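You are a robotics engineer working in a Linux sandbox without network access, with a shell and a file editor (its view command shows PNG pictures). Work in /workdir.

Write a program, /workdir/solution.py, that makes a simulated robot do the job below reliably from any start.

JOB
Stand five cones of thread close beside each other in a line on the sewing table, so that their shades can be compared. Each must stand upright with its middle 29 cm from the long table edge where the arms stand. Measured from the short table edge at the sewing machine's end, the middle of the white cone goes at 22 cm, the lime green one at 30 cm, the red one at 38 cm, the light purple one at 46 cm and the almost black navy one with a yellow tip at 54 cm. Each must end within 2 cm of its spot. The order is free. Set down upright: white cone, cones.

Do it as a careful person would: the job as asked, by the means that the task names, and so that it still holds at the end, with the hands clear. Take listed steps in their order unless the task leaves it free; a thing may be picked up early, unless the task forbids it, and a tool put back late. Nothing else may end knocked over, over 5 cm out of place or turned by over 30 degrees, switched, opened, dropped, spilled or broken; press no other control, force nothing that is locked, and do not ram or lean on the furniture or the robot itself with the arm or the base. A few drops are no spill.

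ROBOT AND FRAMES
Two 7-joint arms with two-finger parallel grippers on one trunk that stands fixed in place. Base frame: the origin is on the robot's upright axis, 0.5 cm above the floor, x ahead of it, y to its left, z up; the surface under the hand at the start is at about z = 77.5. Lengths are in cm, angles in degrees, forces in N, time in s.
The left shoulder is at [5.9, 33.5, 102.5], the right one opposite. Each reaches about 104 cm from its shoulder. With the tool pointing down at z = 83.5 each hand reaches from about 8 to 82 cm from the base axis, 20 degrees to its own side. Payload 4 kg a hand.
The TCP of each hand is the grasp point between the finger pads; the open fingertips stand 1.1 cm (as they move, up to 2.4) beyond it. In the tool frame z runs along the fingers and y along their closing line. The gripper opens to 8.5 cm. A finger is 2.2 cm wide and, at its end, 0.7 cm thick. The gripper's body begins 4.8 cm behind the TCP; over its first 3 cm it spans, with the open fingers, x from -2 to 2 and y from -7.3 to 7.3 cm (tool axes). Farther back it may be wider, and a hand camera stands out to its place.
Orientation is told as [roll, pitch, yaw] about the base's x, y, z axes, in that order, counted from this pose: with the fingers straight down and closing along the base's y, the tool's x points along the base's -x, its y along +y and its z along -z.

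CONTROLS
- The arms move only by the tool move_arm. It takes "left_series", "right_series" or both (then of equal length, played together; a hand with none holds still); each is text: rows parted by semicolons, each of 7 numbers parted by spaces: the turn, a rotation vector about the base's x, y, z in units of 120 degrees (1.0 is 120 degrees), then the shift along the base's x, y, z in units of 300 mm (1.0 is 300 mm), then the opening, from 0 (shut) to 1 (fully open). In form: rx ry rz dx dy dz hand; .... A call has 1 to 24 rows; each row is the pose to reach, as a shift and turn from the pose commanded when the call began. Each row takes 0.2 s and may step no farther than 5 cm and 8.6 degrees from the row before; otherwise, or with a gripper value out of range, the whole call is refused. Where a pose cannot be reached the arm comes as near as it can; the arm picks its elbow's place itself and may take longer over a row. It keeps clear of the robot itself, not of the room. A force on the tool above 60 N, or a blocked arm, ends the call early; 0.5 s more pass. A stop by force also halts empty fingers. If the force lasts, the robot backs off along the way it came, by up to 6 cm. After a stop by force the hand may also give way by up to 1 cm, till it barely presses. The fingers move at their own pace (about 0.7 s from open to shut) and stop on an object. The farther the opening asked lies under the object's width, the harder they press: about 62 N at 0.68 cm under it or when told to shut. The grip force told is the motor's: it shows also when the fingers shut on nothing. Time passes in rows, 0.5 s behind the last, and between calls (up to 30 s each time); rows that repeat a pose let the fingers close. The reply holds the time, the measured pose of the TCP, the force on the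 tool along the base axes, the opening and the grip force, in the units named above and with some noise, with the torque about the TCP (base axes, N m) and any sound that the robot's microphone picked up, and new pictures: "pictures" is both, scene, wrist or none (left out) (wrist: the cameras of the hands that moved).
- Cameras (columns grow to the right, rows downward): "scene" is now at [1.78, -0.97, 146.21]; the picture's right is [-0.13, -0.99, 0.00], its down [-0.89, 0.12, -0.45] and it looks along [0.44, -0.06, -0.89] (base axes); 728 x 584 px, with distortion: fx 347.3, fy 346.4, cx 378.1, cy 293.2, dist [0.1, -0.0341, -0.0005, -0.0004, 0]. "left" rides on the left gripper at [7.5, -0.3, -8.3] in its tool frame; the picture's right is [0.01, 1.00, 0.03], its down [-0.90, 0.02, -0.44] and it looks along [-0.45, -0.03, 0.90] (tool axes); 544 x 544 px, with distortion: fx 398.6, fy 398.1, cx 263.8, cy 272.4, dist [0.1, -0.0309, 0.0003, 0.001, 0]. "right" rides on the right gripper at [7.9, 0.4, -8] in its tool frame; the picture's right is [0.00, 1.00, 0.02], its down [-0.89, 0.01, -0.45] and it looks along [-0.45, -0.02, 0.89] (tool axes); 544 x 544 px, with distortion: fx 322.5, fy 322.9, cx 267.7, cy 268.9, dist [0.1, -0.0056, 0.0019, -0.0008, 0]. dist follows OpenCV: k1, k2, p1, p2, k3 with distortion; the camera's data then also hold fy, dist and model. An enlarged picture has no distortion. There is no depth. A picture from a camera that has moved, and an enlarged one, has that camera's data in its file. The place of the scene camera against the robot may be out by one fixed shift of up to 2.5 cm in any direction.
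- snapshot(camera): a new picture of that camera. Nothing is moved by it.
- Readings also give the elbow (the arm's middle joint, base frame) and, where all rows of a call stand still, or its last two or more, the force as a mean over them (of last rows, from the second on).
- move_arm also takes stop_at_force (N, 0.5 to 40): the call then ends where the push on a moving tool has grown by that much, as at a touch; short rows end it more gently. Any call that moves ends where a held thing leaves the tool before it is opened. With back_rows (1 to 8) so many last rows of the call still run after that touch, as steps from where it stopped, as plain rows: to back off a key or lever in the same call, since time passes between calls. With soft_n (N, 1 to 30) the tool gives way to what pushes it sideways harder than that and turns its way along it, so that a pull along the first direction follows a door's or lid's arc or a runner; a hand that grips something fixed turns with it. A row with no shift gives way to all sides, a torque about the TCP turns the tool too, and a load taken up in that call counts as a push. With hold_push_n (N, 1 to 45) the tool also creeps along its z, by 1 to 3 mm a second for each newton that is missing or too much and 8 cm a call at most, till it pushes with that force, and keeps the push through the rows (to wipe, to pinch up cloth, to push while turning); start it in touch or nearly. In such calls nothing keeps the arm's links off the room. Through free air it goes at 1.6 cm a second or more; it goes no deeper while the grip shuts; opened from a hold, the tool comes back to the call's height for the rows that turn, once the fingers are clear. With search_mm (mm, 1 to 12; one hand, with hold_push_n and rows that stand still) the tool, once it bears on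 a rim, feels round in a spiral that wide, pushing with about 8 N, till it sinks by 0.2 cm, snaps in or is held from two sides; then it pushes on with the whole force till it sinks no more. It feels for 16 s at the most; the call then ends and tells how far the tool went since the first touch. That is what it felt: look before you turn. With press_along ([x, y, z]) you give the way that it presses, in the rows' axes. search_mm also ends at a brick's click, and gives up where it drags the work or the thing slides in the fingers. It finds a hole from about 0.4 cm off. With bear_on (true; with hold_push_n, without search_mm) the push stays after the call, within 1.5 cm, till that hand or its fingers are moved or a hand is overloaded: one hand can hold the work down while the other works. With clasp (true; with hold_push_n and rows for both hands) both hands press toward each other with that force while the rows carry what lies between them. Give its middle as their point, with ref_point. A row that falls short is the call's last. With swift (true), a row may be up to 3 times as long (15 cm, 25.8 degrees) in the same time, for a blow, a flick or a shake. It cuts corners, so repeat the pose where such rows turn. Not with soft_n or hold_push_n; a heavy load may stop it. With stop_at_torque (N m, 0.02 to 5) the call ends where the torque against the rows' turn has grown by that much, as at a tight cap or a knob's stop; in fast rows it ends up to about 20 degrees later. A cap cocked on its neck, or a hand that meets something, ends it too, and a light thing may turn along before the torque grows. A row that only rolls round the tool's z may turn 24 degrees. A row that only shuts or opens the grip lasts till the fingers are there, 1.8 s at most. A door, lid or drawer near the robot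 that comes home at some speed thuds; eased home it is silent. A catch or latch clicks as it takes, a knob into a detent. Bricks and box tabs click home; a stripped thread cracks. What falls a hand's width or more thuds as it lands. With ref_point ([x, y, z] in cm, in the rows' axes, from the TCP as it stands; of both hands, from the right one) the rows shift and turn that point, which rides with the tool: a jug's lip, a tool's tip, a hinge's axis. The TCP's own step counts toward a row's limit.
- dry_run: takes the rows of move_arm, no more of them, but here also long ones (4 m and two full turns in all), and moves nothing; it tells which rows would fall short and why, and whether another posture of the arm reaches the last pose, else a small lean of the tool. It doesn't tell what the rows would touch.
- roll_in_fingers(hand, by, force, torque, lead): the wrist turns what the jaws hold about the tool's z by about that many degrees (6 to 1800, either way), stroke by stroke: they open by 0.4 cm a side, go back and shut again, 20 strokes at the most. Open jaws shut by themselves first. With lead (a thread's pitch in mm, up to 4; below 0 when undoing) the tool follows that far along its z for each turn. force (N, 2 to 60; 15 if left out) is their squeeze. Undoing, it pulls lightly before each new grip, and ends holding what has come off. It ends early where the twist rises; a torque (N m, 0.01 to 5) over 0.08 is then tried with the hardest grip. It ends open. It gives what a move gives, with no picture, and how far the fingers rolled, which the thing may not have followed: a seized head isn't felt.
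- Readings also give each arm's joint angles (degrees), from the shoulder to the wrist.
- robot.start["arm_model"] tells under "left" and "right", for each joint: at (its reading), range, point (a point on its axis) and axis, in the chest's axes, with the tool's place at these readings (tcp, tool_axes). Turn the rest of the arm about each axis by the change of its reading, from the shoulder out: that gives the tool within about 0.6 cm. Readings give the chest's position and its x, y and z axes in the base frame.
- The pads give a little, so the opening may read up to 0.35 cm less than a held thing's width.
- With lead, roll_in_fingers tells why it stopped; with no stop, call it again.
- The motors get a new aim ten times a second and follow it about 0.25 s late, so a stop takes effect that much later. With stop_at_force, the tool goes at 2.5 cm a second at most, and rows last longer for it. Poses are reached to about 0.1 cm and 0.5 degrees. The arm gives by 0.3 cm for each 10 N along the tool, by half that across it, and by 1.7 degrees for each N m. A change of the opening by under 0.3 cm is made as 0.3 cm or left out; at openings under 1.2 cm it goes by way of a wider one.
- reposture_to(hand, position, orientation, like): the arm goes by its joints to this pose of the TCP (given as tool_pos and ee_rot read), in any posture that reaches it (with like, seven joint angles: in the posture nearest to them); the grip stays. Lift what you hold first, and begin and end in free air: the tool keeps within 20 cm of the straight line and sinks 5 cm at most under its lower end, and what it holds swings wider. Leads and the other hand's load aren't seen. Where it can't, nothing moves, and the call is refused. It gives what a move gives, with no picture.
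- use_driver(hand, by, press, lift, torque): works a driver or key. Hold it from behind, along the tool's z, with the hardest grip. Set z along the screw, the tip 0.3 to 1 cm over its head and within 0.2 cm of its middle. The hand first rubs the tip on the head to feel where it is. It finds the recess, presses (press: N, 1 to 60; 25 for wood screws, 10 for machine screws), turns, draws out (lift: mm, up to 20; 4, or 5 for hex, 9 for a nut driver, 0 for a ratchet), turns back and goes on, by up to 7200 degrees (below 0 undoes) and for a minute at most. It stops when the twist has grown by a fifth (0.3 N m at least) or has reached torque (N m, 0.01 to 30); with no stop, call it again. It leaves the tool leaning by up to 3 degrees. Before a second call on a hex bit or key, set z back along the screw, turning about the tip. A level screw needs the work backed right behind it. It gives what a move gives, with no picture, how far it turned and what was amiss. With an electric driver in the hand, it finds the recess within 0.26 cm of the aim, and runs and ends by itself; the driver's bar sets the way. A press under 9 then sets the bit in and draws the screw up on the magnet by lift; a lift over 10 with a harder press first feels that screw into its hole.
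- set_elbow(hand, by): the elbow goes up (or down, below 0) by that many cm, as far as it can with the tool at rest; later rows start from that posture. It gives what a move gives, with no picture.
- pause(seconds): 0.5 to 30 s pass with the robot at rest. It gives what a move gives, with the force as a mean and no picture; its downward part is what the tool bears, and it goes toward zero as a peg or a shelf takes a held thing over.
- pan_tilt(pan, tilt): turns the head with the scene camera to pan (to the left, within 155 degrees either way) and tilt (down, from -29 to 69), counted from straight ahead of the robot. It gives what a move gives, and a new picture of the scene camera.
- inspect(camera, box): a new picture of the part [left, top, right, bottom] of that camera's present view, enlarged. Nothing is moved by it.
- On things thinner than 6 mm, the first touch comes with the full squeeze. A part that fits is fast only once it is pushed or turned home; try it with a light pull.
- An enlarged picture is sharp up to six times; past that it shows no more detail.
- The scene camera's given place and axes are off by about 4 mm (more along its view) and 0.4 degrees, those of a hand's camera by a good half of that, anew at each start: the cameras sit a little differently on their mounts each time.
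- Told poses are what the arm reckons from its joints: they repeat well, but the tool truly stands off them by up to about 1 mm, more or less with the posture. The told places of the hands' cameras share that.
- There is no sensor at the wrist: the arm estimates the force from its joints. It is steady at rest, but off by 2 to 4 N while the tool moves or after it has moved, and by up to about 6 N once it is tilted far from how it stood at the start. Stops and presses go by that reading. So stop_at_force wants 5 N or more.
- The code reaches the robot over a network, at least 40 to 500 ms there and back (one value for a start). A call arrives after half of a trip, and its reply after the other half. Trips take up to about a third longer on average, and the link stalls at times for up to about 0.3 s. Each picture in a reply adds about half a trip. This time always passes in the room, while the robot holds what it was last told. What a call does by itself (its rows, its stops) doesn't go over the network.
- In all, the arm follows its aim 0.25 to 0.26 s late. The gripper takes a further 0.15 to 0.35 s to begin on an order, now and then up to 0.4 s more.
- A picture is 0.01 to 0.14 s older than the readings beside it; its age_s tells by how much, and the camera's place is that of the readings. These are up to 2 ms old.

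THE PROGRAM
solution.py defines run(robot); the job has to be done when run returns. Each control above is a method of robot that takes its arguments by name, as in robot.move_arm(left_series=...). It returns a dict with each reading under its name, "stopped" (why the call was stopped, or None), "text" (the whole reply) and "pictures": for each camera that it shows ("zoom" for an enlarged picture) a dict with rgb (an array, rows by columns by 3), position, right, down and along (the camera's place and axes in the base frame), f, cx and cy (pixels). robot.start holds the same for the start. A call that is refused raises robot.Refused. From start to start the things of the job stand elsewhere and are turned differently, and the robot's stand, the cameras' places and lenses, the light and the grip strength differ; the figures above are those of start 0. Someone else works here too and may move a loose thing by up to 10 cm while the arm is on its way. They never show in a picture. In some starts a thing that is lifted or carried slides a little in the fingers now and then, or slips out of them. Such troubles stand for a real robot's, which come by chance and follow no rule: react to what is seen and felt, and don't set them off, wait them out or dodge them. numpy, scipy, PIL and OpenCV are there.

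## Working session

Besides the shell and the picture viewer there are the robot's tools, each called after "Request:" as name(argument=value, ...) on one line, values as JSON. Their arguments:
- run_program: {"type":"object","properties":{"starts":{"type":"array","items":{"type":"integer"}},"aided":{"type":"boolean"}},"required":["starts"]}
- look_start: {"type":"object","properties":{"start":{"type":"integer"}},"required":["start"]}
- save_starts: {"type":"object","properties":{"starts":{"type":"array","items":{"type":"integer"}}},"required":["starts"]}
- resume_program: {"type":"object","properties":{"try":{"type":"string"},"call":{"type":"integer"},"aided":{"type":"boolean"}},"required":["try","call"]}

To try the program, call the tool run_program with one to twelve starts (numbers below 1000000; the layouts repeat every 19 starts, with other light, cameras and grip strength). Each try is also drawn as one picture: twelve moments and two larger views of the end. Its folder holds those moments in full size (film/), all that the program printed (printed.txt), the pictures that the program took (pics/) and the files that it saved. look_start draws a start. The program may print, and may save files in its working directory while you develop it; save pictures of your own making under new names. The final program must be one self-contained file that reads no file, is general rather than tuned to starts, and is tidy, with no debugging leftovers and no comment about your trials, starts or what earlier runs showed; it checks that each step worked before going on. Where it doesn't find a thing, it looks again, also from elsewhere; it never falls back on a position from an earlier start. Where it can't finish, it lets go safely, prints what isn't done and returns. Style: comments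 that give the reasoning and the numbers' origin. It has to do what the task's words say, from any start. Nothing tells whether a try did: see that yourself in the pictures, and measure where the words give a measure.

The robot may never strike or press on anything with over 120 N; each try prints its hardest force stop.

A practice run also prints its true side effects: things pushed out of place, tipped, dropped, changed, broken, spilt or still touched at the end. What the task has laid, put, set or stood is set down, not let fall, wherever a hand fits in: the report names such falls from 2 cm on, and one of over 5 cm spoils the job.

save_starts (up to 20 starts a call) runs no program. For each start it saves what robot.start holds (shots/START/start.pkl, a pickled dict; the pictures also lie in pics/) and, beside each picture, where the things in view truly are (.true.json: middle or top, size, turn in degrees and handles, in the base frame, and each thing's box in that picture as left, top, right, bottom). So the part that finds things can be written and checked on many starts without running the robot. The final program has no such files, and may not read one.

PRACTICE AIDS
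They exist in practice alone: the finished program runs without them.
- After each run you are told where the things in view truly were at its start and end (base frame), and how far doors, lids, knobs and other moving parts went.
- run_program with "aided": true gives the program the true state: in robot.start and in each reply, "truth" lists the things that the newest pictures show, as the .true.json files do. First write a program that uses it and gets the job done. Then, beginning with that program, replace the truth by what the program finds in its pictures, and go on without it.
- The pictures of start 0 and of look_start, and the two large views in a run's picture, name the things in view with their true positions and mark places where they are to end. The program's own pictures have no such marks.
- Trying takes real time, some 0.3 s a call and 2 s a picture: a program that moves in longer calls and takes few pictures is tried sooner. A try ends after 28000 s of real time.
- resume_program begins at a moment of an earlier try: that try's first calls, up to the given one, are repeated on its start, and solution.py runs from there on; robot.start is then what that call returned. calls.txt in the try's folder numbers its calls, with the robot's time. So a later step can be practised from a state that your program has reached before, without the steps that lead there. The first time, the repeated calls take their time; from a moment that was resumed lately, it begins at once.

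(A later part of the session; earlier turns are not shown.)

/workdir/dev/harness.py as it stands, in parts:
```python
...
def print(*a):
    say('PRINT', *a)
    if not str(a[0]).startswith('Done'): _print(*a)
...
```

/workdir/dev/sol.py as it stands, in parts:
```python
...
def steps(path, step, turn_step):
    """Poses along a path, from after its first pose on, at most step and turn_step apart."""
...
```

Request:
run_program(starts=[1,8,1003,10], aided=true)

```text
start 1: the program ran to its end; ended at 1076 s after 637 calls; force stops 0; side effects: cone tipped; picture: runs/011_start1/film.png
truly, at the start (base frame, cm): cone of thread middle [40.7, 28.5, 83.7], turned 93.0 degrees; table behind the tape measure top [57.4, 7.4, 78.0], turned 93.0 degrees; cone of thread middle [42.1, 2.6, 83.6], turned 93.0 degrees; cone of thread middle [40.4, 15.5, 83.7], turned 93.0 degrees; cone of thread middle [49.1, -12.7, 83.7], turned -71.0 degrees; cone of thread middle [33.7, -6.5, 83.6], turned 161.0 degrees; lower satin facing middle [61.0, 35.5, 78.0], its own corners [[68.4, 27.4, 78.0], [67.4, 44.4, 78.0], [53.6, 43.6, 78.0], [54.5, 26.7, 78.0]], 100% lying open; upper satin facing middle [61.0, 35.7, 78.1], its own corners [[67.8, 27.9, 78.1], [66.9, 44.1, 78.1], [54.1, 43.4, 78.1], [55.0, 27.3, 78.1]], 100% lying open; lid middle [81.6, 17.4, 97.8], turned 93.0 degrees
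truly, at the end (base frame, cm): cone of thread middle [55.1, 23.8, 83.7], turned 93.0 degrees; table behind the tape measure top [57.4, 7.4, 78.0], turned 93.0 degrees; cone of thread middle [42.1, 2.6, 83.6], turned 93.0 degrees; cone of thread middle [57.3, 12.0, 79.9], turned 164.0 degrees; cone of thread middle [56.3, 0.3, 83.7], turned 159.0 degrees; cone of thread middle [33.7, -6.5, 83.6], turned 161.0 degrees; upper satin facing middle [61.0, 35.7, 78.1], its own corners [[67.8, 27.9, 78.1], [66.9, 44.1, 78.1], [54.1, 43.4, 78.1], [55.0, 27.3, 78.1]], 100% lying open; lower satin facing middle [61.0, 35.5, 78.0], its own corners [[68.4, 27.4, 78.0], [67.4, 44.4, 78.0], [53.6, 43.6, 78.0], [54.5, 26.7, 78.0]], 100% lying open
spot err white [-0.1, 0.82, -0.21] navy [0.05, 0.82, -0.21] scene shift [-0.27, -0.87, -1.93]
TOPPLE light purple
TOPPLE red
Not done: the white cone stands 23.7 cm from its spot.
Not done: the lime green cone stands 18.9 cm from its spot.
Not done: the red cone lies on the table.
Not done: the navy cone stands 23.3 cm from its spot.
TRUE off [0.5, 18.5, 4.9, 1.0, 23.1] tilt [0, 0, 92, 0, 0] rounds 36

start 8: the program ran to its end; ended at 1065 s after 757 calls; force stops 0; side effects: none; picture: runs/011_start8/film.png
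truly, at the start (base frame, cm): cone of thread middle [40.9, 22.9, 83.0], turned 91.0 degrees; table behind the tape measure top [56.6, 1.1, 77.3], turned 91.0 degrees; cone of thread middle [41.2, -3.1, 82.9], turned 91.0 degrees; cone of thread middle [40.0, 9.9, 83.0], turned 91.0 degrees; cone of thread middle [49.2, -26.9, 83.0], turned 105.0 degrees; cone of thread middle [29.6, -20.4, 82.9], turned 105.0 degrees; upper satin facing middle [61.5, 29.2, 77.4], its own corners [[68.0, 21.1, 77.4], [67.7, 37.3, 77.4], [55.0, 37.2, 77.4], [55.2, 21.0, 77.4]], 100% lying open; lower satin facing middle [61.5, 29.0, 77.3], its own corners [[68.5, 20.5, 77.3], [68.3, 37.5, 77.3], [54.4, 37.4, 77.3], [54.6, 20.4, 77.3]], 100% lying open; lid middle [81.3, 9.9, 97.1], turned 91.0 degrees
truly, at the end (base frame, cm): cone of thread middle [55.1, 17.2, 83.0], turned 129.0 degrees; table behind the tape measure top [56.6, 1.1, 77.3], turned 91.0 degrees; cone of thread middle [55.2, 9.1, 82.9], turned 90.0 degrees; cone of thread middle [55.4, 1.1, 83.0], turned 95.0 degrees; cone of thread middle [55.4, -6.3, 83.0], turned 105.0 degrees; cone of thread middle [55.5, -14.4, 82.9], turned 106.0 degrees; upper satin facing middle [61.5, 29.2, 77.4], its own corners [[68.0, 21.1, 77.4], [67.7, 37.3, 77.4], [55.0, 37.2, 77.4], [55.2, 21.0, 77.4]], 100% lying open; lower satin facing middle [61.5, 29.0, 77.3], its own corners [[68.5, 20.5, 77.3], [68.3, 37.5, 77.3], [54.4, 37.4, 77.3], [54.6, 20.4, 77.3]], 100% lying open
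spot err white [0.27, 0.26, -0.34] navy [0.1, 0.25, -0.34] scene shift [0.14, -0.1, -1.58]
TOPPLE white
Looking again: the white cone slipped in the fingers
Looking again: the white cone slipped in the fingers
Looking again: the white cone isn't between the fingers
Looking again: the white cone isn't between the fingers
Looking again: the way for the white cone is no longer free
Looking again: the way for the white cone is no longer free
Looking again: the white cone isn't between the fingers
Looking again: the way for the white cone is no longer free
Looking again: the white cone isn't between the fingers
Looking again: the white cone isn't between the fingers
Looking again: the white cone isn't between the fingers
Looking again: the way for the white cone is no longer free
Looking again: the way for the white cone is no longer free
Looking again: the way for the white cone is no longer free
Looking again: the white cone isn't between the fingers
Looking again: the way for the white cone is no longer free
Looking again: the white cone isn't between the fingers
Looking again: the way for the white cone is no longer free
Looking again: the white cone isn't between the fingers
Looking again: the way for the white cone is no longer free
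TRUE off [0.3, 0.2, 0.3, 0.6, 0.5] tilt [0, 0, 0, 0, 0] rounds 26

start 1003: the program ran to its end; ended at 1111 s after 1044 calls; force stops 0; side effects: none; picture: runs/011_start1003/film.png
truly, at the start (base frame, cm): cone of thread middle [41.4, 27.3, 83.5], turned 93.0 degrees; table behind the tape measure top [58.1, 6.2, 77.8], turned 93.0 degrees; cone of thread middle [42.9, 1.3, 83.4], turned 93.0 degrees; cone of thread middle [41.1, 14.2, 83.5], turned 93.0 degrees; cone of thread middle [52.7, -33.4, 83.5], turned -15.0 degrees; cone of thread middle [38.2, -23.5, 83.4], turned 171.0 degrees; lid middle [82.3, 16.2, 97.6], turned 93.0 degrees; lower satin facing middle [61.7, 34.3, 77.8], its own corners [[69.1, 26.2, 77.8], [68.1, 43.2, 77.8], [54.2, 42.4, 77.8], [55.2, 25.4, 77.8]], 100% lying open; upper satin facing middle [61.7, 34.5, 77.9], its own corners [[68.5, 26.8, 77.9], [67.5, 42.9, 77.9], [54.8, 42.2, 77.9], [55.7, 26.0, 77.9]], 100% lying open
truly, at the end (base frame, cm): cone of thread middle [56.1, 22.1, 83.5], turned 95.0 degrees; table behind the tape measure top [58.1, 6.2, 77.8], turned 93.0 degrees; cone of thread middle [56.5, 14.1, 83.4], turned 86.0 degrees; cone of thread middle [57.0, 6.0, 83.5], turned 138.0 degrees; cone of thread middle [57.4, -1.9, 83.5], turned -15.0 degrees; cone of thread middle [57.9, -10.1, 83.4], turned -146.0 degrees; upper satin facing middle [61.7, 34.5, 77.9], its own corners [[68.5, 26.8, 77.9], [67.5, 42.9, 77.9], [54.8, 42.2, 77.9], [55.7, 26.0, 77.9]], 100% lying open; lower satin facing middle [61.7, 34.3, 77.8], its own corners [[69.1, 26.2, 77.8], [68.1, 43.2, 77.8], [54.2, 42.4, 77.8], [55.2, 25.4, 77.8]], 100% lying open
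spot err white [0.31, -0.1, -0.16] navy [0.4, -0.09, -0.16] scene shift [0.69, -1.37, -2.41]
TOPPLE red
Looking again: the red cone slipped in the fingers
Looking again: stopped in row 4 (left hand): the held thing left the tool; the commanded pose is now the measured one
TOPPLE navy
Looking again: the navy cone slipped in the fingers
Looking again: the navy cone slipped in the fingers
Looking again: the lime green cone slipped in the fingers
Looking again: the lime green cone slipped in the fingers
Looking again: the red cone slipped in the fingers
Looking again: the white cone slipped in the fingers
TRUE off [0.3, 0.3, 0.4, 0.4, 0.5] tilt [0, 0, 0, 0, 0] rounds 23

start 10: the program ran to its end; ended at 663 s after 629 calls; force stops 0; side effects: none; picture: runs/011_start10/film.png
truly, at the start (base frame, cm): cone of thread middle [41.0, 31.0, 84.7], turned 95.0 degrees; table behind the tape measure top [58.4, 10.5, 79.0], turned 95.0 degrees; cone of thread middle [43.3, 5.1, 84.6], turned 95.0 degrees; cone of thread middle [41.2, 18.0, 84.7], turned 95.0 degrees; cone of thread middle [55.6, -14.2, 84.7], turned 120.0 degrees; cone of thread middle [32.1, -6.3, 84.6], turned 35.0 degrees; upper satin facing middle [61.1, 38.8, 79.1], its own corners [[68.2, 31.3, 79.1], [66.7, 47.4, 79.1], [54.0, 46.3, 79.1], [55.4, 30.2, 79.1]], 100% lying open; lower satin facing middle [61.1, 38.6, 79.0], its own corners [[68.7, 30.8, 79.0], [67.2, 47.7, 79.0], [53.4, 46.5, 79.0], [54.9, 29.6, 79.0]], 100% lying open; lid middle [82.3, 21.2, 98.8], turned 95.0 degrees; water bottle middle [82.3, 21.2, 89.1], turned 95.0 degrees
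truly, at the end (base frame, cm): cone of thread middle [55.4, 26.6, 84.7], turned -138.0 degrees; cone of thread middle [56.1, 18.4, 84.6], turned 96.0 degrees; cone of thread middle [56.9, 10.6, 84.7], turned 95.0 degrees; cone of thread middle [57.4, 3.4, 84.7], turned 116.0 degrees; cone of thread middle [58.2, -4.7, 84.6], turned 35.0 degrees; lower satin facing middle [60.9, 38.4, 79.0], its own corners [[68.5, 30.6, 79.0], [66.9, 47.6, 79.0], [53.0, 46.0, 79.0], [54.7, 29.5, 79.0]], 100% lying open; upper satin facing middle [61.6, 40.0, 79.1], its own corners [[68.6, 32.5, 79.1], [67.1, 48.7, 79.1], [54.4, 47.5, 79.0], [55.9, 31.5, 79.1]], 100% lying open; lid middle [82.3, 21.2, 98.8], turned 95.0 degrees
spot err white [-0.15, 0.64, -0.67] navy [-0.1, 0.64, -0.67] scene shift [-1.09, 0.02, -2.09]
TOPPLE white
Looking again: the white cone slipped in the fingers
Looking again: the white cone slipped in the fingers
Looking again: the white cone slipped in the fingers
Looking again: the white cone slipped in the fingers
Looking again: the white cone slipped in the fingers
Looking again: the white cone slipped in the fingers
Looking again: the white cone slipped in the fingers
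Looking again: the white cone slipped in the fingers
Looking again: the white cone slipped in the fingers
Looking again: the white cone slipped in the fingers
Looking again: the white cone slipped in the fingers
TRUE off [0.3, 0.1, 0.2, 1.0, 0.9] tilt [0, 0, 0, 0, 0] rounds 16
```

```bash
cd /workdir; cat > dev/brief.py <<'E'
import sys,re
L=open(sys.argv[1]+'/steps.txt').read().split('\n'); a,b=int(sys.argv[2]),int(sys.argv[3]); full=len(sys.argv)>4; n=0
for l in L:
    if 'SURVEY' in l: n+=1
    if not a<=n<=b: continue
    if re.search('inspect scene|snapshot|TAKE|CARRY|SET_DOWN|RAISED',l): continue
    if re.search(r'  (move|repo|dry) |SHIFT',l) and not full and not re.search('out of reach|left the tool|heard|dry (?!every)|REFUSED',l): continue
    if l.startswith('      ') and "'tilt', 0.0, 0," in l and not re.search(r"'err', \[[^]]*[1-9]\d*\.\d",l): continue
    l=re.sub(r' J \[[^]]*\]','',l) if not (full and sys.argv[4]=='J') else l
    l=re.sub(r"cpu [\d.]+ (\(\[[^]]*\], )?",'',l); l=re.sub(r"[',()]",'',l); l=re.sub(r'(\.\d)\d\b(?!.{0,10}$)',r'\1',l); l=re.sub(' +',' ',l)
    print((f'R{n}' if 'SURVEY' in l else '')+l[:230])
E
python dev/brief.py runs/011_start1 2 9; echo; python dev/brief.py runs/011_start8 2 6
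```

```text
R2 90.8 #68 SURVEY 
 light purple at [56.3 -3.5] err [-0.1 0.3 -0.1] tilt 92.8 92 m 0.49 off 3.68
 97.5 #70 LOOK_CLOSELY at [56.5 -4.1] err [0.0 -0.2 -0.1] tilt 92.8 92 m 0.51
 103.3 #73 NEXT_MOVE light purple right [56.5 -4.7 80.6 45.0 0.0 -89.9] [48.5 -9.0 84.0 33.7 33.81 -224.97]
R3 167.7 #119 SURVEY 
 167.7 #120 NEXT_MOVE light purple right [47.8 -8.3 85.7 0.0 0.0 -86.7] [56.3 0.1 85.7 0.0 0.0 -86.72]
 174.3 #122 LOOK_CLOSELY at [47.7 -8.7] err [-0.1 -0.2 -0.2] tilt 0.0 0 m 0.41
R4 218.5 #155 SURVEY 
 218.5 #156 NEXT_MOVE white left [40.7 28.9 85.7 0.0 0.0 93.2] [54.9 24.1 85.7 0.0 0.0 93.28]
 223.8 #158 LOOK_CLOSELY at [40.5 28.8] err [-0.1 0.3 -0.2] tilt 0.0 0 m 0.44
R5 265.4 #193 SURVEY 
 265.4 #194 NEXT_MOVE red left [40.3 15.8 85.7 0.0 0.0 93.2] [55.8 8.1 85.7 0.0 0.0 93.28]
 265.4 #194 PRINT TOPPLE red
 270.9 #196 LOOK_CLOSELY at [40.3 15.8] err [-0.1 0.3 -0.2] tilt 0.0 0 m 0.41
R6 316.6 #234 SURVEY 
 red at [57.0 12.2] err [-0.2 0.2 -0.1] tilt 92.8 92 m 0.66 off 4.25
 white at [53.1 0.4] err [-3.1 0.1 -0.2] tilt 0.0 0 m 0.31 off 23.76
 323.4 #236 LOOK_CLOSELY at [57.1 12.5] err [-0.1 0.5 -0.1] tilt 92.8 92 m 0.65
 328.6 #239 NEXT_MOVE white left [54.9 24.1 85.7 0.0 0.0 93.2] [54.9 24.1 85.7 0.0 0.0 93.28]
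 332.9 #241 LOOK_CLOSELY at [54.9 24.0] err [-0.1 0.2 -0.2] tilt 0.0 0 m 0.4
R7 339.8 #247 SURVEY 
 red at [57.0 12.2] err [-0.2 0.2 -0.1] tilt 92.8 92 m 0.66 off 4.24
 white at [53.1 0.4] err [-3.1 0.1 -0.2] tilt 0.0 0 m 0.31 off 23.73
 346.4 #249 LOOK_CLOSELY at [57.1 12.5] err [-0.1 0.5 -0.1] tilt 92.8 92 m 0.65
 351.6 #252 NEXT_MOVE white left [54.9 24.2 85.7 0.0 0.0 93.2] [54.9 24.1 85.7 0.0 0.0 93.28]
 355.9 #254 LOOK_CLOSELY at [54.9 24.0] err [-0.1 0.2 -0.2] tilt 0.0 0 m 0.4
R8 362.6 #260 SURVEY 
 red at [57.0 12.2] err [-0.2 0.2 -0.1] tilt 92.8 92 m 0.66 off 4.25
 white at [53.1 0.4] err [-3.1 0.1 -0.2] tilt 0.0 0 m 0.32 off 23.72
 370.0 #262 LOOK_CLOSELY at [57.2 12.5] err [-0.0 0.5 -0.1] tilt 92.8 92 m 0.65
 376.0 #265 NEXT_MOVE white left [54.9 24.2 85.7 0.0 0.0 93.2] [54.9 24.1 85.7 0.0 0.0 93.28]
 380.5 #267 LOOK_CLOSELY at [54.9 24.0] err [-0.1 0.2 -0.2] tilt 0.0 0 m 0.41
R9 387.4 #273 SURVEY 
 red at [57.0 12.2] err [-0.2 0.2 -0.1] tilt 92.8 92 m 0.66 off 4.26
 white at [53.1 0.4] err [-3.1 0.1 -0.2] tilt 0.0 0 m 0.31 off 23.73
 394.1 #275 LOOK_CLOSELY at [57.1 12.5] err [-0.1 0.5 -0.1] tilt 92.8 92 m 0.64
 399.4 #278 NEXT_MOVE white left [54.9 24.2 85.7 0.0 0.0 93.2] [54.9 24.1 85.7 0.0 0.0 93.28]
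 403.8 #280 LOOK_CLOSELY at [54.9 24.0] err [-0.1 0.2 -0.2] tilt 0.0 0 m 0.39

R2 64.5 #57 SURVEY 
 white at [40.8 19.9] err [-0.1 -0.0 -0.2] tilt 92.8 92 m 0.53 off 14.45
 69.5 #59 LOOK_CLOSELY at [40.8 20.0] err [-0.1 0.0 -0.2] tilt 92.8 92 m 0.43
 74.0 #62 NEXT_MOVE white left [41.6 20.2 79.8 3.4 -11.5 16.4] [36.4 21.9 81.7 -74.0 32.29 66.44]
 101.2 #87 PRINT Looking again: the white cone slipped in the fingers
R3 111.7 #96 SURVEY 
 white at [35.1 19.9] err [-0.2 -0.1 -0.2] tilt 92.8 92 m 0.49 off 20.16
 116.7 #98 LOOK_CLOSELY at [34.3 19.6] err [-1.0 -0.4 -0.2] tilt 92.8 92 m 0.42
 121.0 #101 dry left hand would fall short: row 6 row 6: the arm would meet the robots body; short by 1.2 cm and 0.0 degrees; another posture of the arm reaches the last pose
 121.0 #102 dry left hand would fall short: row 6 row 6: the arm would meet the robots body; short by 1.2 cm and 0.0 degrees; another posture of the arm reaches the last pose
 121.0 #103 NEXT_MOVE white left [33.7 19.3 79.8 17.7 -30.1 30.4] [36.5 21.9 83.2 -47.5 32.8 55.43]
 134.1 #107 PRINT Looking again: the white cone isnt between the fingers
R4 146.5 #115 SURVEY 
 white at [35.0 19.9] err [-0.2 -0.1 -0.2] tilt 92.8 92 m 0.5 off 20.24
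 151.5 #117 LOOK_CLOSELY at [34.2 19.6] err [-1.0 -0.4 -0.2] tilt 92.8 92 m 0.43
 155.8 #120 dry left hand would fall short: row 6 row 6: the arm would meet the robots body; short by 1.0 cm and 0.0 degrees; another posture of the arm reaches the last pose
 155.8 #121 dry left hand would fall short: row 6 row 6: the arm would meet the robots body; short by 1.0 cm and 0.0 degrees; another posture of the arm reaches the last pose
 155.8 #122 NEXT_MOVE white left [33.7 19.3 79.8 17.8 -30.1 30.6] [36.5 21.9 83.2 -47.6 32.66 55.6]
 168.3 #126 PRINT Looking again: the white cone isnt between the fingers
R5 180.4 #134 SURVEY 
 white at [35.1 20.0] err [-0.1 -0.0 -0.2] tilt 92.8 92 m 0.49 off 20.13
 185.5 #136 LOOK_CLOSELY at [34.0 19.5] err [-1.2 -0.5 -0.2] tilt 92.8 92 m 0.41
 189.7 #139 dry left hand would fall short: row 6 row 6: the arm would meet the robots body; short by 1.2 cm and 0.0 degrees; another posture of the arm reaches the last pose
 189.7 #140 dry left hand would fall short: row 6 row 6: the arm would meet the robots body; short by 1.2 cm and 0.0 degrees; another posture of the arm reaches the last pose
 189.7 #141 NEXT_MOVE white left [33.5 19.2 79.8 17.7 -30.1 30.4] [36.5 21.9 83.2 -47.6 32.77 55.46]
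 205.3 #150 dry left hand would fall short: row 4 5 row 4: joint 1 7 at its end 1 is at the shoulder; short by 0.4 cm and 12.0 degrees; another posture of the arm reaches the last pose
 209.2 #151 PRINT Looking again: the way for the white cone is no longer free
R6 222.7 #160 SURVEY 
 white at [35.2 20.2] err [-0.1 -0.0 -0.1] tilt 92.8 92 m 0.5 off 20.10
 227.7 #162 LOOK_CLOSELY at [35.1 20.3] err [-0.1 0.0 -0.1] tilt 92.8 92 m 0.4
 231.9 #165 dry left hand would fall short: row 6 row 6: the arm would meet the robots body; short by 2.1 cm and 0.0 degrees; another posture of the arm reaches the last pose
 231.9 #166 dry left hand would fall short: row 6 row 6: the arm would meet the robots body; short by 2.1 cm and 0.0 degrees; another posture of the arm reaches the last pose
 231.9 #167 NEXT_MOVE white left [34.6 20.0 79.8 17.5 -30.3 30.0] [36.6 21.9 83.2 -47.3 33.15 55.0]
 246.8 #176 dry left hand would fall short: row 4 5 row 4: joint 1 7 at its end 1 is at the shoulder; short by 0.4 cm and 12.0 degrees; another posture of the arm reaches the last pose
 249.6 #177 PRINT Looking again: the way for the white cone is no longer free
```

```bash
cd /workdir && ls && ls dev runs && sed -n 1,400p dev/sol.py
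```

```text
dev
pics
runs
shots
solution.py
start0
dev:
a.png
brief.py
build.py
collect.py
data.py
draw.py
geo.py
harness.py
inj_pivot.py
inj_topple.py
kin.py
lib0.py
m0.png
m1.png
m2.png
m3.png
m4.png
mont.py
sol.py
sol_v1.py
sol_v2.py
t1.pkl
t1.py
t10.py
t11.py
t12.py
t13.py
t2.py
t3.py
t4.py
t5.py
t6.py
t7.py
t8.py
t9.py
v.py

runs:
002_start0
003_start0
004_start1
004_start3
004_start6
005_start10
005_start11
005_start13
005_start15
005_start16
005_start18
005_start2
005_start5
006_start0
007_start1
007_start2
007_start4
007_start5
007_start6
007_start7
007_start8
007_start9
008_start12
008_start14
008_start17
009_start10
009_start1003
009_start2011
009_start3013
009_start6
009_start9
010_start1003
010_start2011
010_start3013
010_start6
011_start1
011_start10
011_start1003
011_start8
"""Stand five cones of thread in a line on the sewing table.

The hand cameras measure the table's height and its two edges, which fixes the five spots. Then, round by
round, the robot looks at all cones, takes one that is not on its spot, carries it low round the others and
sets it down by touch. A cone that lies is stood up on a free place first. Whatever goes wrong in a round, the
hand lets go and withdraws, and the next round starts from a fresh look; the last look is the final check.

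Lengths are in cm and angles in degrees, in the base frame, unless a comment says otherwise.
"""
from collections import namedtuple

import cv2
import numpy as np
from scipy.spatial.transform import Rotation

UP = np.array([0.0, 0.0, 1.0])

# The job: distances from the short edge at the sewing machine's end and from the long edge at the robot.
SPOT_ALONG = {"white": 22, "lime green": 30, "red": 38, "light purple": 46, "navy": 54}
SPOT_INWARD = 29
ON_SPOT = 0.8       # of the 2 cm allowed; the rest is kept for the cameras' error on cone and table edges
MAX_ROUNDS = 36     # five do when nothing goes wrong; each slip costs one more

# The cones' shape, measured on an enlarged side view. Heights count from the foot.
LENGTH = 11.4
WIND_LOW, WIND_HIGH = 0.9, 9.7      # the straight part of the winding
R_LOW, R_HIGH = 2.18, 1.75          # its radius at both ends
TAPER = (R_LOW - R_HIGH) / (WIND_HIGH - WIND_LOW)
ROUNDING = 0.45                     # of the winding's shoulders
R_TIP, R_HOLE = 1.07, 0.65          # the bare tube at the tip, outside and inside
R_FOOT, R_BORE = 1.78, 1.4          # the same at the foot
LYING_HEIGHT = 1.95                 # of the middle of a cone that lies on its winding

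# Measured colours, as mean and spread of logarithms relative to the table's colour:
# the winding's brightness, its red over green, its blue over green, and the tip's blue over green.
SHADES = {
    "white": ((-0.1, 0.0, -0.02, -0.05), (0.3, 0.06, 0.07, 0.2)),
    "lime green": ((-0.8, -0.22, -0.68, -0.05), (0.45, 0.12, 0.22, 0.2)),
    "red": ((-1.8, 1.6, 0.35, -0.05), (0.5, 0.4, 0.45, 0.25)),
    "light purple": ((-0.8, 0.06, 0.28, -0.05), (0.35, 0.08, 0.09, 0.2)),
    "navy": ((-2.0, -0.14, 0.28, -0.85), (0.55, 0.14, 0.2, 0.3)),
}
# A true cone's outline matches by 0.35 to 0.8, chance edges by up to 0.2. Lying cones are sought at so many
# more places and turns that chance gets further.
GOOD_MATCH, GOOD_LYING_MATCH = 0.27, 0.35

SIDE = {"left": 1, "right": -1}
FULL_GAP = 8.5
WORK_GAP = 6.6      # 1.3 cm of room on each side of the winding, yet narrow enough between neighbours
HELD_GAP = (3.2, 4.5)   # what the winding measures between the pads, anywhere along it
GRIP_HEIGHT = 8.0   # of the TCP on a standing cone: the pads hold the winding, the tip stays 1.4 cm off the palm
BACK_OFF = 9.5      # along the tool from a grip: the fingertips are then 5 cm over a standing cone
CARRY_LIFT = 2.5    # over the cloth cuttings and a little sliding, yet no far fall should a cone slip
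CHECK_STEP = 2.4    # carried between checks: a cone that is dragged so far by its top leans 15 degrees; it topples at 19
MAX_SLIDE = 0.7     # in the fingers, well short of the lift; after that the cone is set down and taken anew
FREE_HEIGHT = 28    # over the table: reposturing may sink 5 cm, and the bottle behind the line is 21 cm tall
CLEAR_DEPTH = 49    # from the long edge; beyond it stand the bottle and the machine, so nothing low goes there
CLEARANCE = 1.5     # wanted between what moves and other cones: twice the cameras' worst error

# A pose is (x, y, z, lean about x, lean about y, spin): the tool is spun about the vertical, then leaned.
# These are the left hand's; the right one's are mirrored. With a spin of 90 the last joint is far from its
# ends and the fingers close across the line. A lean of 27 makes the camera look straight down.
LOOK_POSE = (43, 31, 118, -35, 0, 90)       # sees a good half of the work and is out of the other hand's way
EDGE_POSE = (36, 35, 107, -24, 0, 90)       # near the corner, but with the camera inside it: no side face shows
SEARCH_POSES = ((52, 16, 116, -28, 0, 90), (34, 16, 116, -28, 0, 90), (50, 48, 116, -28, 0, 90), (45, 66, 112, -15, 0, 90))
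POSTURE = (-36, 10, -15, 77, -30, 100, 108)     # either arm's joints at the look pose, elbow up, by the arm model

Cone = namedtuple("Cone", "middle axis match")
Plan = namedtuple("Plan", "arm grip rest place")


class Mishap(Exception):
    """A step didn't go as planned."""


def unit(v):
    return v / (np.linalg.norm(v, axis=-1, keepdims=True) + 1e-9)


def apart(a, b):
    """Distance as seen from above."""
    return np.linalg.norm(a[..., :2] - b[..., :2], axis=-1)


def stands(cone):
    return cone.axis[2] > 0.9


def radius_at(height):
    return R_LOW - TAPER * (height - WIND_LOW)


# ---------------------------------------------------------------------------------------------- pictures

class View:
    """A picture together with the geometry of the camera that took it."""

    def __init__(self, picture, shift=0.0):
        self.origin = np.asarray(picture["position"], float) + shift
        self.axes = np.array([picture[k] for k in ("right", "down", "along")], float)
        self.focal = np.array([picture["f"], picture.get("fy", picture["f"])])
        self.centre = np.array([picture["cx"], picture["cy"]])
        self.dist = np.asarray(picture.get("dist", np.zeros(5)), float)
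        self.rgb = cv2.GaussianBlur(picture["rgb"].astype(np.float32), (0, 0), 0.6)
        self.size = np.array(self.rgb.shape[1::-1])
        # Logarithms make contrasts independent of the light; the offset tames the grain in the dark.
        self.log = np.log(self.rgb + 20)
        # The table is the largest pale area in every picture.
        pixels = self.rgb[::4, ::4].reshape(-1, 3)
        paleness = pixels.min(1)
        self.table_colour = np.median(pixels[paleness >= 0.6 * np.percentile(paleness, 90)], 0)
        self._edges = {}

    def project(self, points):
        """Pixels of base-frame points; points far outside the lens's field land off the picture."""
        local = (points - self.origin) @ self.axes.T
        depth = np.maximum(local[..., 2], 1e-3)
        x, y = local[..., 0] / depth, local[..., 1] / depth
        k1, k2, p1, p2, k3 = self.dist
        r2 = np.minimum(x * x + y * y, 3.0)
        gain = 1 + r2 * (k1 + r2 * (k2 + r2 * k3))
        bent = np.stack([x * gain + 2 * p1 * x * y + p2 * (r2 + 2 * x * x),
                         y * gain + 2 * p2 * x * y + p1 * (r2 + 2 * y * y)], -1)
        return np.clip(bent * self.focal + self.centre, -1e4, 1e4)

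    def rays(self, pixels):
        lens = np.array([[self.focal[0], 0, self.centre[0]], [0, self.focal[1], self.centre[1]], [0, 0, 1]])
        flat = cv2.undistortPoints(np.asarray(pixels, float).reshape(-1, 1, 2), lens, self.dist)[:, 0]
        return unit(np.c_[flat, np.ones(len(flat))] @ self.axes)

    def on_level(self, rays, z):
        """Where rays from the camera meet the level z."""
        return self.origin + rays * (z - self.origin[2]) / np.minimum(rays[..., 2:], -1e-3)

    def shows(self, pixels):
        return ((pixels >= 1) & (pixels <= self.size - 2)).all(-1)

    def pixels_per_cm(self, point):
        return self.focal[0] / max((point - self.origin) @ self.axes[2], 1.0)

    def plan_view(self, image, z, step):
        """An image laid out on the level z, as far as the arms reach: points, values and where they are seen."""
        corners = self.on_level(self.rays(self.size * np.array([[0, 0], [0, 1], [1, 0], [1, 1]])), z)[:, :2]
        low = np.clip(corners.min(0), (5, -90), (75, 60))
        high = np.clip(corners.max(0), low + 5, (80, 65))
        x, y = np.meshgrid(np.arange(low[0], high[0], step), np.arange(low[1], high[1], step), indexing="ij")
        points = np.dstack([x, y, np.full_like(x, z)])
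        pixels = self.project(points)
        return points, sample(image, pixels), self.shows(pixels)

    def edges(self, blur):
        """Edge directions as doubled-angle vectors: near 1 long on the crest of any sharp edge, however faint,
        and near 0 in grain and soft shadows. So the white cone on the pale table counts like a dark one."""
        if blur not in self._edges:
            (gx, gy), (wide_x, wide_y) = (
                [cv2.Sobel(smooth, cv2.CV_32F, *d, scale=blur / 8) for d in ((1, 0), (0, 1))]
                for smooth in (cv2.GaussianBlur(self.log, (0, 0), s) for s in (blur, 3 * blur)))
            xx, yy, xy = (gx * gx).sum(2), (gy * gy).sum(2), (gx * gy).sum(2)
            # A shadow's slope survives more blurring; a step's doesn't.
            sharp = np.maximum(np.sqrt(xx + yy) - np.sqrt((wide_x ** 2 + wide_y ** 2).sum(2)), 0)
            size = 2 * int(1.5 * blur) + 1
            crest = cv2.dilate(sharp, np.ones((size, size), np.uint8))
            grain = 6 * np.median(sharp) + 0.004    # most pixels lie on no edge, so the median tells the grain
            strength = sharp / np.hypot(crest, grain)
            self._edges[blur] = np.dstack([xx - yy, 2 * xy]) * (strength / (xx + yy + 1e-12))[..., None]
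        return self._edges[blur]


def sample(image, pixels):
    """Values of an image at a 2-D array of pixels."""
    return cv2.remap(image, pixels.astype(np.float32), None, cv2.INTER_LINEAR, borderMode=cv2.BORDER_REPLICATE)


# ---------------------------------------------------------------------------------------------- finding cones

def facing_frame(eye, middle, axis):
    """For cones (N x 3 each): the foot, the directions toward the eye and sideways, the eye's height along
    the axis, and the angle (rad) round the axis at which the winding turns away from the eye."""
    foot = middle - axis * LENGTH / 2
    height = ((eye - foot) * axis).sum(-1, keepdims=True)
    off = eye - foot - height * axis
    toward = unit(off + 1e-4 * np.cross(axis, [0.6, 0.8, 0.0]))     # defined also for an eye on the axis
    cosine = radius_at(height) / (np.linalg.norm(off, axis=-1, keepdims=True) + 1e-6)
    return foot, toward, np.cross(axis, toward), height, np.arccos(np.clip(cosine, -1, 1))


def outline(eye, middle, axis):
    """Points (N x P x 3), tangents and lengths of the edges that cones show to an eye."""
    foot, toward, side, height, limb = facing_frame(eye, middle, axis)
    rise = (unit(eye - middle) * axis).sum(-1, keepdims=True)
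    foot, toward, side, axis = (v[:, None] for v in (foot, toward, side, axis))
    whole = np.ones_like(limb)
    parts = []

    def around(angle):
        return np.cos(angle)[..., None] * toward + np.sin(angle)[..., None] * side

    def add(points, tangents, length):
        parts.append((points, np.broadcast_to(tangents, points.shape),
                      np.broadcast_to(length / points.shape[1], points.shape[:2])))

    def flanks(heights, radii, length):
        for out in (around(limb), around(-limb)):
            add(foot + heights[:, None] * axis + radii[:, None] * out, axis - TAPER * out,
                length * np.minimum(3 * np.sin(limb), 1))

    def shoulder(h, near):
        half = np.where(near, limb, np.pi - limb)
        out = around(np.where(near, 0, np.pi) + half * np.linspace(-0.9, 0.9, 10))
        core = foot + h * axis + (radius_at(h) - ROUNDING) * out
        sight = unit(eye - core)
        normal = unit(np.cross(np.cross(axis, out), sight))
        normal *= np.sign((normal * out).sum(-1, keepdims=True))
        add(core + ROUNDING * normal, np.cross(normal, sight), 2 * half * radius_at(h))

    def circle(h, r, near_half, far_half):
        for start, shown in ((0, near_half), (np.pi, far_half)):
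            out = around(start + whole * np.linspace(-0.4, 0.4, 5) * np.pi)
            add(foot + h * axis + r * out, np.cross(axis, out), shown * np.pi * r)

    heights = np.linspace(WIND_LOW + 0.3, WIND_HIGH - 0.3, 12)
    flanks(heights, radius_at(heights), WIND_HIGH - WIND_LOW)
    flanks(np.array([LENGTH - 0.8, LENGTH - 0.3]), np.full(2, R_TIP), 1.0)
    shoulder(WIND_LOW, height > WIND_LOW)
    shoulder(WIND_HIGH, height < WIND_HIGH)
    # The tube's ends show their mouths only to an eye some 20 degrees past them; from above, the foot is hidden.
    tip_mouth, foot_mouth = rise > 0.35, rise < -0.35
    circle(LENGTH - 0.1, R_TIP, whole, tip_mouth)
    circle(LENGTH - 0.1, R_HOLE, tip_mouth, tip_mouth)
    circle(0.0, R_FOOT, rise < 0.5, foot_mouth)
    circle(0.0, R_BORE, foot_mouth, foot_mouth)
    return [np.concatenate(p, 1) for p in zip(*parts)]


def match(view, middle, axis, blur):
    """How well the picture's edges follow the outlines of supposed cones: 1 all along, 0 by chance."""
    points, tangents, length = outline(view.origin, middle, axis)
    pixels = view.project(points)
    run = unit(view.project(points + 0.05 * tangents) - pixels)
    # A line counts by its foreshortened length, so one that is seen end-on counts for little.
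    weight = length * np.linalg.norm(np.cross(tangents, unit(points - view.origin)), axis=-1)
    field = sample(view.edges(blur), pixels)
    agree = field[..., 0] * (run[..., 1] ** 2 - run[..., 0] ** 2) - field[..., 1] * 2 * run[..., 0] * run[..., 1]
    seen = weight * view.shows(pixels)
    # The tip of a cone in the hand may be off the picture; more than that counts against a pose.
    return (agree * seen).sum(1) / np.maximum(seen.sum(1), 0.8 * weight.sum(1) + 1e-9)


def fit(view, middle, axis, shifts, turns=()):
    """The best matching cone near a guess. shifts (cm) and turns (rotation vectors, rad) span the freedom and
    its likely size. A shrinking random search that keeps several poses, lest it lock on a neighbouring edge."""
    moves = np.array([np.r_[s, 0, 0, 0] for s in shifts] + [np.r_[0, 0, 0, t] for t in turns])
    # The model is true to under a millimetre, so the edges are blurred by that much; at first by twice that.
    blur = float(np.clip(round(0.07 * view.pixels_per_cm(middle)), 1, 3))
    middles, axes, kept = middle[None], axis[None], 6
    rng = np.random.default_rng(0)
    for k in range(8):
        parent = np.arange(15 * len(moves) ** 2 + kept) % len(middles)
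        step = 0.65 ** k * rng.normal(size=(len(parent), len(moves))) @ moves
        step[:kept] = 0
        middles, axes = middles[parent] + step[:, :3], unit(axes[parent] + np.cross(step[:, 3:], axes[parent]))
        scores = match(view, middles, axes, blur * (2 if k < 2 else 1))
        best = np.argsort(-scores)[:kept]
        middles, axes = middles[best], axes[best]
    return Cone(middles[0], axes[0], float(scores.max()))


def shade_features(view, cone):
    """The figures of SHADES for a cone in a picture."""
    foot, toward, side, _, _ = facing_frame(view.origin, cone.middle[None], cone.axis[None])
    rise = unit(view.origin - cone.middle) @ cone.axis

    def colour(heights, radii, half_angle):
        angle = np.linspace(-half_angle, half_angle, 7)[:, None]
        out = np.cos(angle) * toward + np.sin(angle) * side
        points = foot + np.reshape(heights, (-1, 1, 1)) * cone.axis + np.reshape(radii, (-1, 1, 1)) * out
        ratios = (sample(view.rgb, view.project(points)) + 6) / (view.table_colour + 6)
        return np.median(np.log(ratios), (0, 1))

    heights = np.linspace(2.5, 8.5, 7)
    # From straight above only the winding's upper shoulder shows.
    body = colour(heights, radius_at(heights), 0.8) if rise < 0.975 else colour(WIND_HIGH + 0.3, [1.4, 1.6], 1.8)
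    tip = colour(LENGTH, (R_TIP + R_HOLE) / 2, 2.7) if rise > 0.6 else colour(LENGTH - 0.5, R_TIP, 0.6)
    return np.array([body.mean(), body[0] - body[1], body[2] - body[1], tip[2] - tip[1]])


def name_cones(view, cones, least_match):
    """Of fitted cones, the best for each colour. One that is over five spreads from every shade is no cone."""
    named = {}
    for cone in cones:
        features = shade_features(view, cone)
        off = {colour: np.linalg.norm((features - mean) / spread) for colour, (mean, spread) in SHADES.items()}
        colour = min(off, key=off.get)
        merit = cone.match - 0.03 * off[colour]
        if cone.match > least_match and off[colour] < 5 and merit > named.get(colour, (0,))[0]:
            named[colour] = merit, cone
    return {colour: cone for colour, (_, cone) in named.items()}


def standing_cones(view, table_z):
    """Standing cones by colour. Each shows a dark hole in a bright ring at the level of the tips."""
    step = 0.12
    # Red and green carry both the white and the yellow tubes.
    points, plan, seen = view.plan_view(view.log[..., :2].mean(2), table_z + LENGTH, step)
    fine, hole = (cv2.GaussianBlur(plan, (0, 0), blur / step) for blur in (0.08, 0.25))
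    angles = np.arange(12) * np.pi / 6
    offsets = np.round((R_TIP + R_HOLE) / 2 / step * np.c_[np.cos(angles), np.sin(angles)]).astype(int)
    contrast = np.min([np.roll(fine, offset, (0, 1)) for offset in offsets], 0) - hole
    # Tips give a contrast of 0.6 to 1.9.
    peaks = (contrast > 0.4) & (contrast == cv2.dilate(contrast, np.ones((15, 15), np.uint8))) & seen
    tips = points[peaks][np.argsort(-contrast[peaks])[:10]]
    return name_cones(view, [fit(view, tip - UP * LENGTH / 2, UP, 0.12 * np.eye(3)[:2]) for tip in tips], GOOD_MATCH)


def lying_axis(heading):
    """A cone lies on its winding, so its axis dips toward the tip by the taper."""
    return unit(unit(heading * [1, 1, 0]) - TAPER * UP)


def lying_cones(view, table, known):
    """Lying cones by colour, away from the known things. Each straight line is tried as a cone's flank."""
    # The darkest of the three channels sets even the lime green off from the table.
    grey = np.clip(view.rgb.min(2) * 200 / view.table_colour.min(), 0, 255).astype(np.uint8)
    lines = cv2.createLineSegmentDetector(scale=0.6, quant=1.0).detect(grey)[0]
    if lines is None:
        return {}
    rays = view.rays(lines).reshape(-1, 2, 3)
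    ends = view.on_level(rays, table.z + LYING_HEIGHT)
    length = apart(ends[:, 0], ends[:, 1])
    keep = (length > 2.5) & (length < LENGTH + 2) & table.carries(ends.mean(1))
    if not keep.any():
        return {}
    centre, run = ends[keep].mean(1), unit(ends[keep, 1] - ends[keep, 0])
    # The plane through the line and the camera touches the cone, whose axis is one radius off that plane.
    normal = unit(np.cross(rays[keep, 0], rays[keep, 1])) * [1, 1, 0]
    across = LYING_HEIGHT * normal / np.maximum((normal ** 2).sum(1, keepdims=True), 0.3)
    guesses = [(centre + side * across + slide * run, lying_axis(way * run - side * TAPER * unit(across)))
               for side in (-1, 1) for way in (-1, 1) for slide in np.arange(-3, 3.1, 0.75)]
    scores = np.concatenate([match(view, middles, axes, 2.0) for middles, axes in guesses])
    middles, axes = (np.concatenate(part) for part in zip(*guesses))
    for cone in known:
        # Seen from the side, a standing cone looks much like one that lies along its image on the table.
        for point in cone_spheres(cone)[:, :3]:
            scores[apart(middles, view.on_level(point - view.origin, table.z + LYING_HEIGHT)) < 2.2] = 0
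    cones = []
    while len(cones) < 12 and scores.max() > 0.6 * GOOD_LYING_MATCH:
        middle, axis = middles[scores.argmax()], axes[scores.argmax()]
        cones.append(fit(view, middle, axis, [0.6 * axis * [1, 1, 0], 0.25 * np.cross(UP, axis)], [0.04 * UP]))
        scores[(apart(middles, middle) < 2) & (axes @ axis > 0.8)] = 0
    return name_cones(view, [cone for cone in cones if table.carries(cone.middle)], GOOD_LYING_MATCH)


def tip_shift(before, now, cone):
    """How far the tip of a cone, as it was held at the first picture, has moved by the second. The camera
    rides on the hand, so in a firm grip the tip keeps its pixels. 0 if the tip is out of view."""
    tip = cone.middle + cone.axis * (LENGTH / 2 - 1)
    centre, scale = before.project(tip), before.pixels_per_cm(tip)
    if not before.shows(centre):
        return 0.0
    low, high = (np.clip(centre + side * 1.2 * scale, 0, before.size).astype(int) for side in (-1, 1))
    likeness = cv2.matchTemplate(now.log, before.log[low[1]:high[1], low[0]:high[0]], cv2.TM_CCOEFF_NORMED)
    return np.linalg.norm(cv2.minMaxLoc(likeness)[3] - low) / scale


def tip_height(sightings):
    """The level at which the sight lines to each cone's tip meet. sightings: (view, cones by colour)."""
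    levels = []
    for colour in SPOT_ALONG:
        lines = [(view.origin, unit(cones[colour].middle + UP * LENGTH / 2 - view.origin))
                 for view, cones in sightings if colour in cones]
        across = [np.eye(3) - np.outer(ray, ray) for _, ray in lines]
        # An eigenvalue of 0.015 stands for 10 degrees between two lines; less gives no depth.
        if len(lines) > 1 and np.linalg.eigvalsh(sum(across))[0] > 0.015:
            point = np.linalg.solve(sum(across), sum(m @ origin for m, (origin, _) in zip(across, lines)))
            # Lines that miss each other mean the cone was moved in between.
            if max(np.linalg.norm(m @ (point - origin)) for m, (origin, _) in zip(across, lines)) < 0.8:
                levels.append(point[2])
    return np.median(levels) if len(levels) >= 2 else None


# ---------------------------------------------------------------------------------------------- the table

class Table:
    """The table's frame: from its near corner at the sewing machine's end, along the long edge and inward."""

    def __init__(self, corner, inward):
        self.corner, self.z = corner, corner[2]
        self.inward, self.along = inward, np.cross(inward, UP)
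        self.heading = np.degrees(np.arctan2(inward[1], inward[0]))

    def point(self, along, inward):
        return self.corner + along * self.along + inward * self.inward

    def depth(self, points):
        return (points - self.corner) @ self.inward

    def carries(self, points):
        """Whether points lie over the part of the table that the hands may work on."""
        return ((points - self.corner) @ self.along > 0) & (self.depth(points) > 0) & (self.depth(points) < CLEAR_DEPTH)
```

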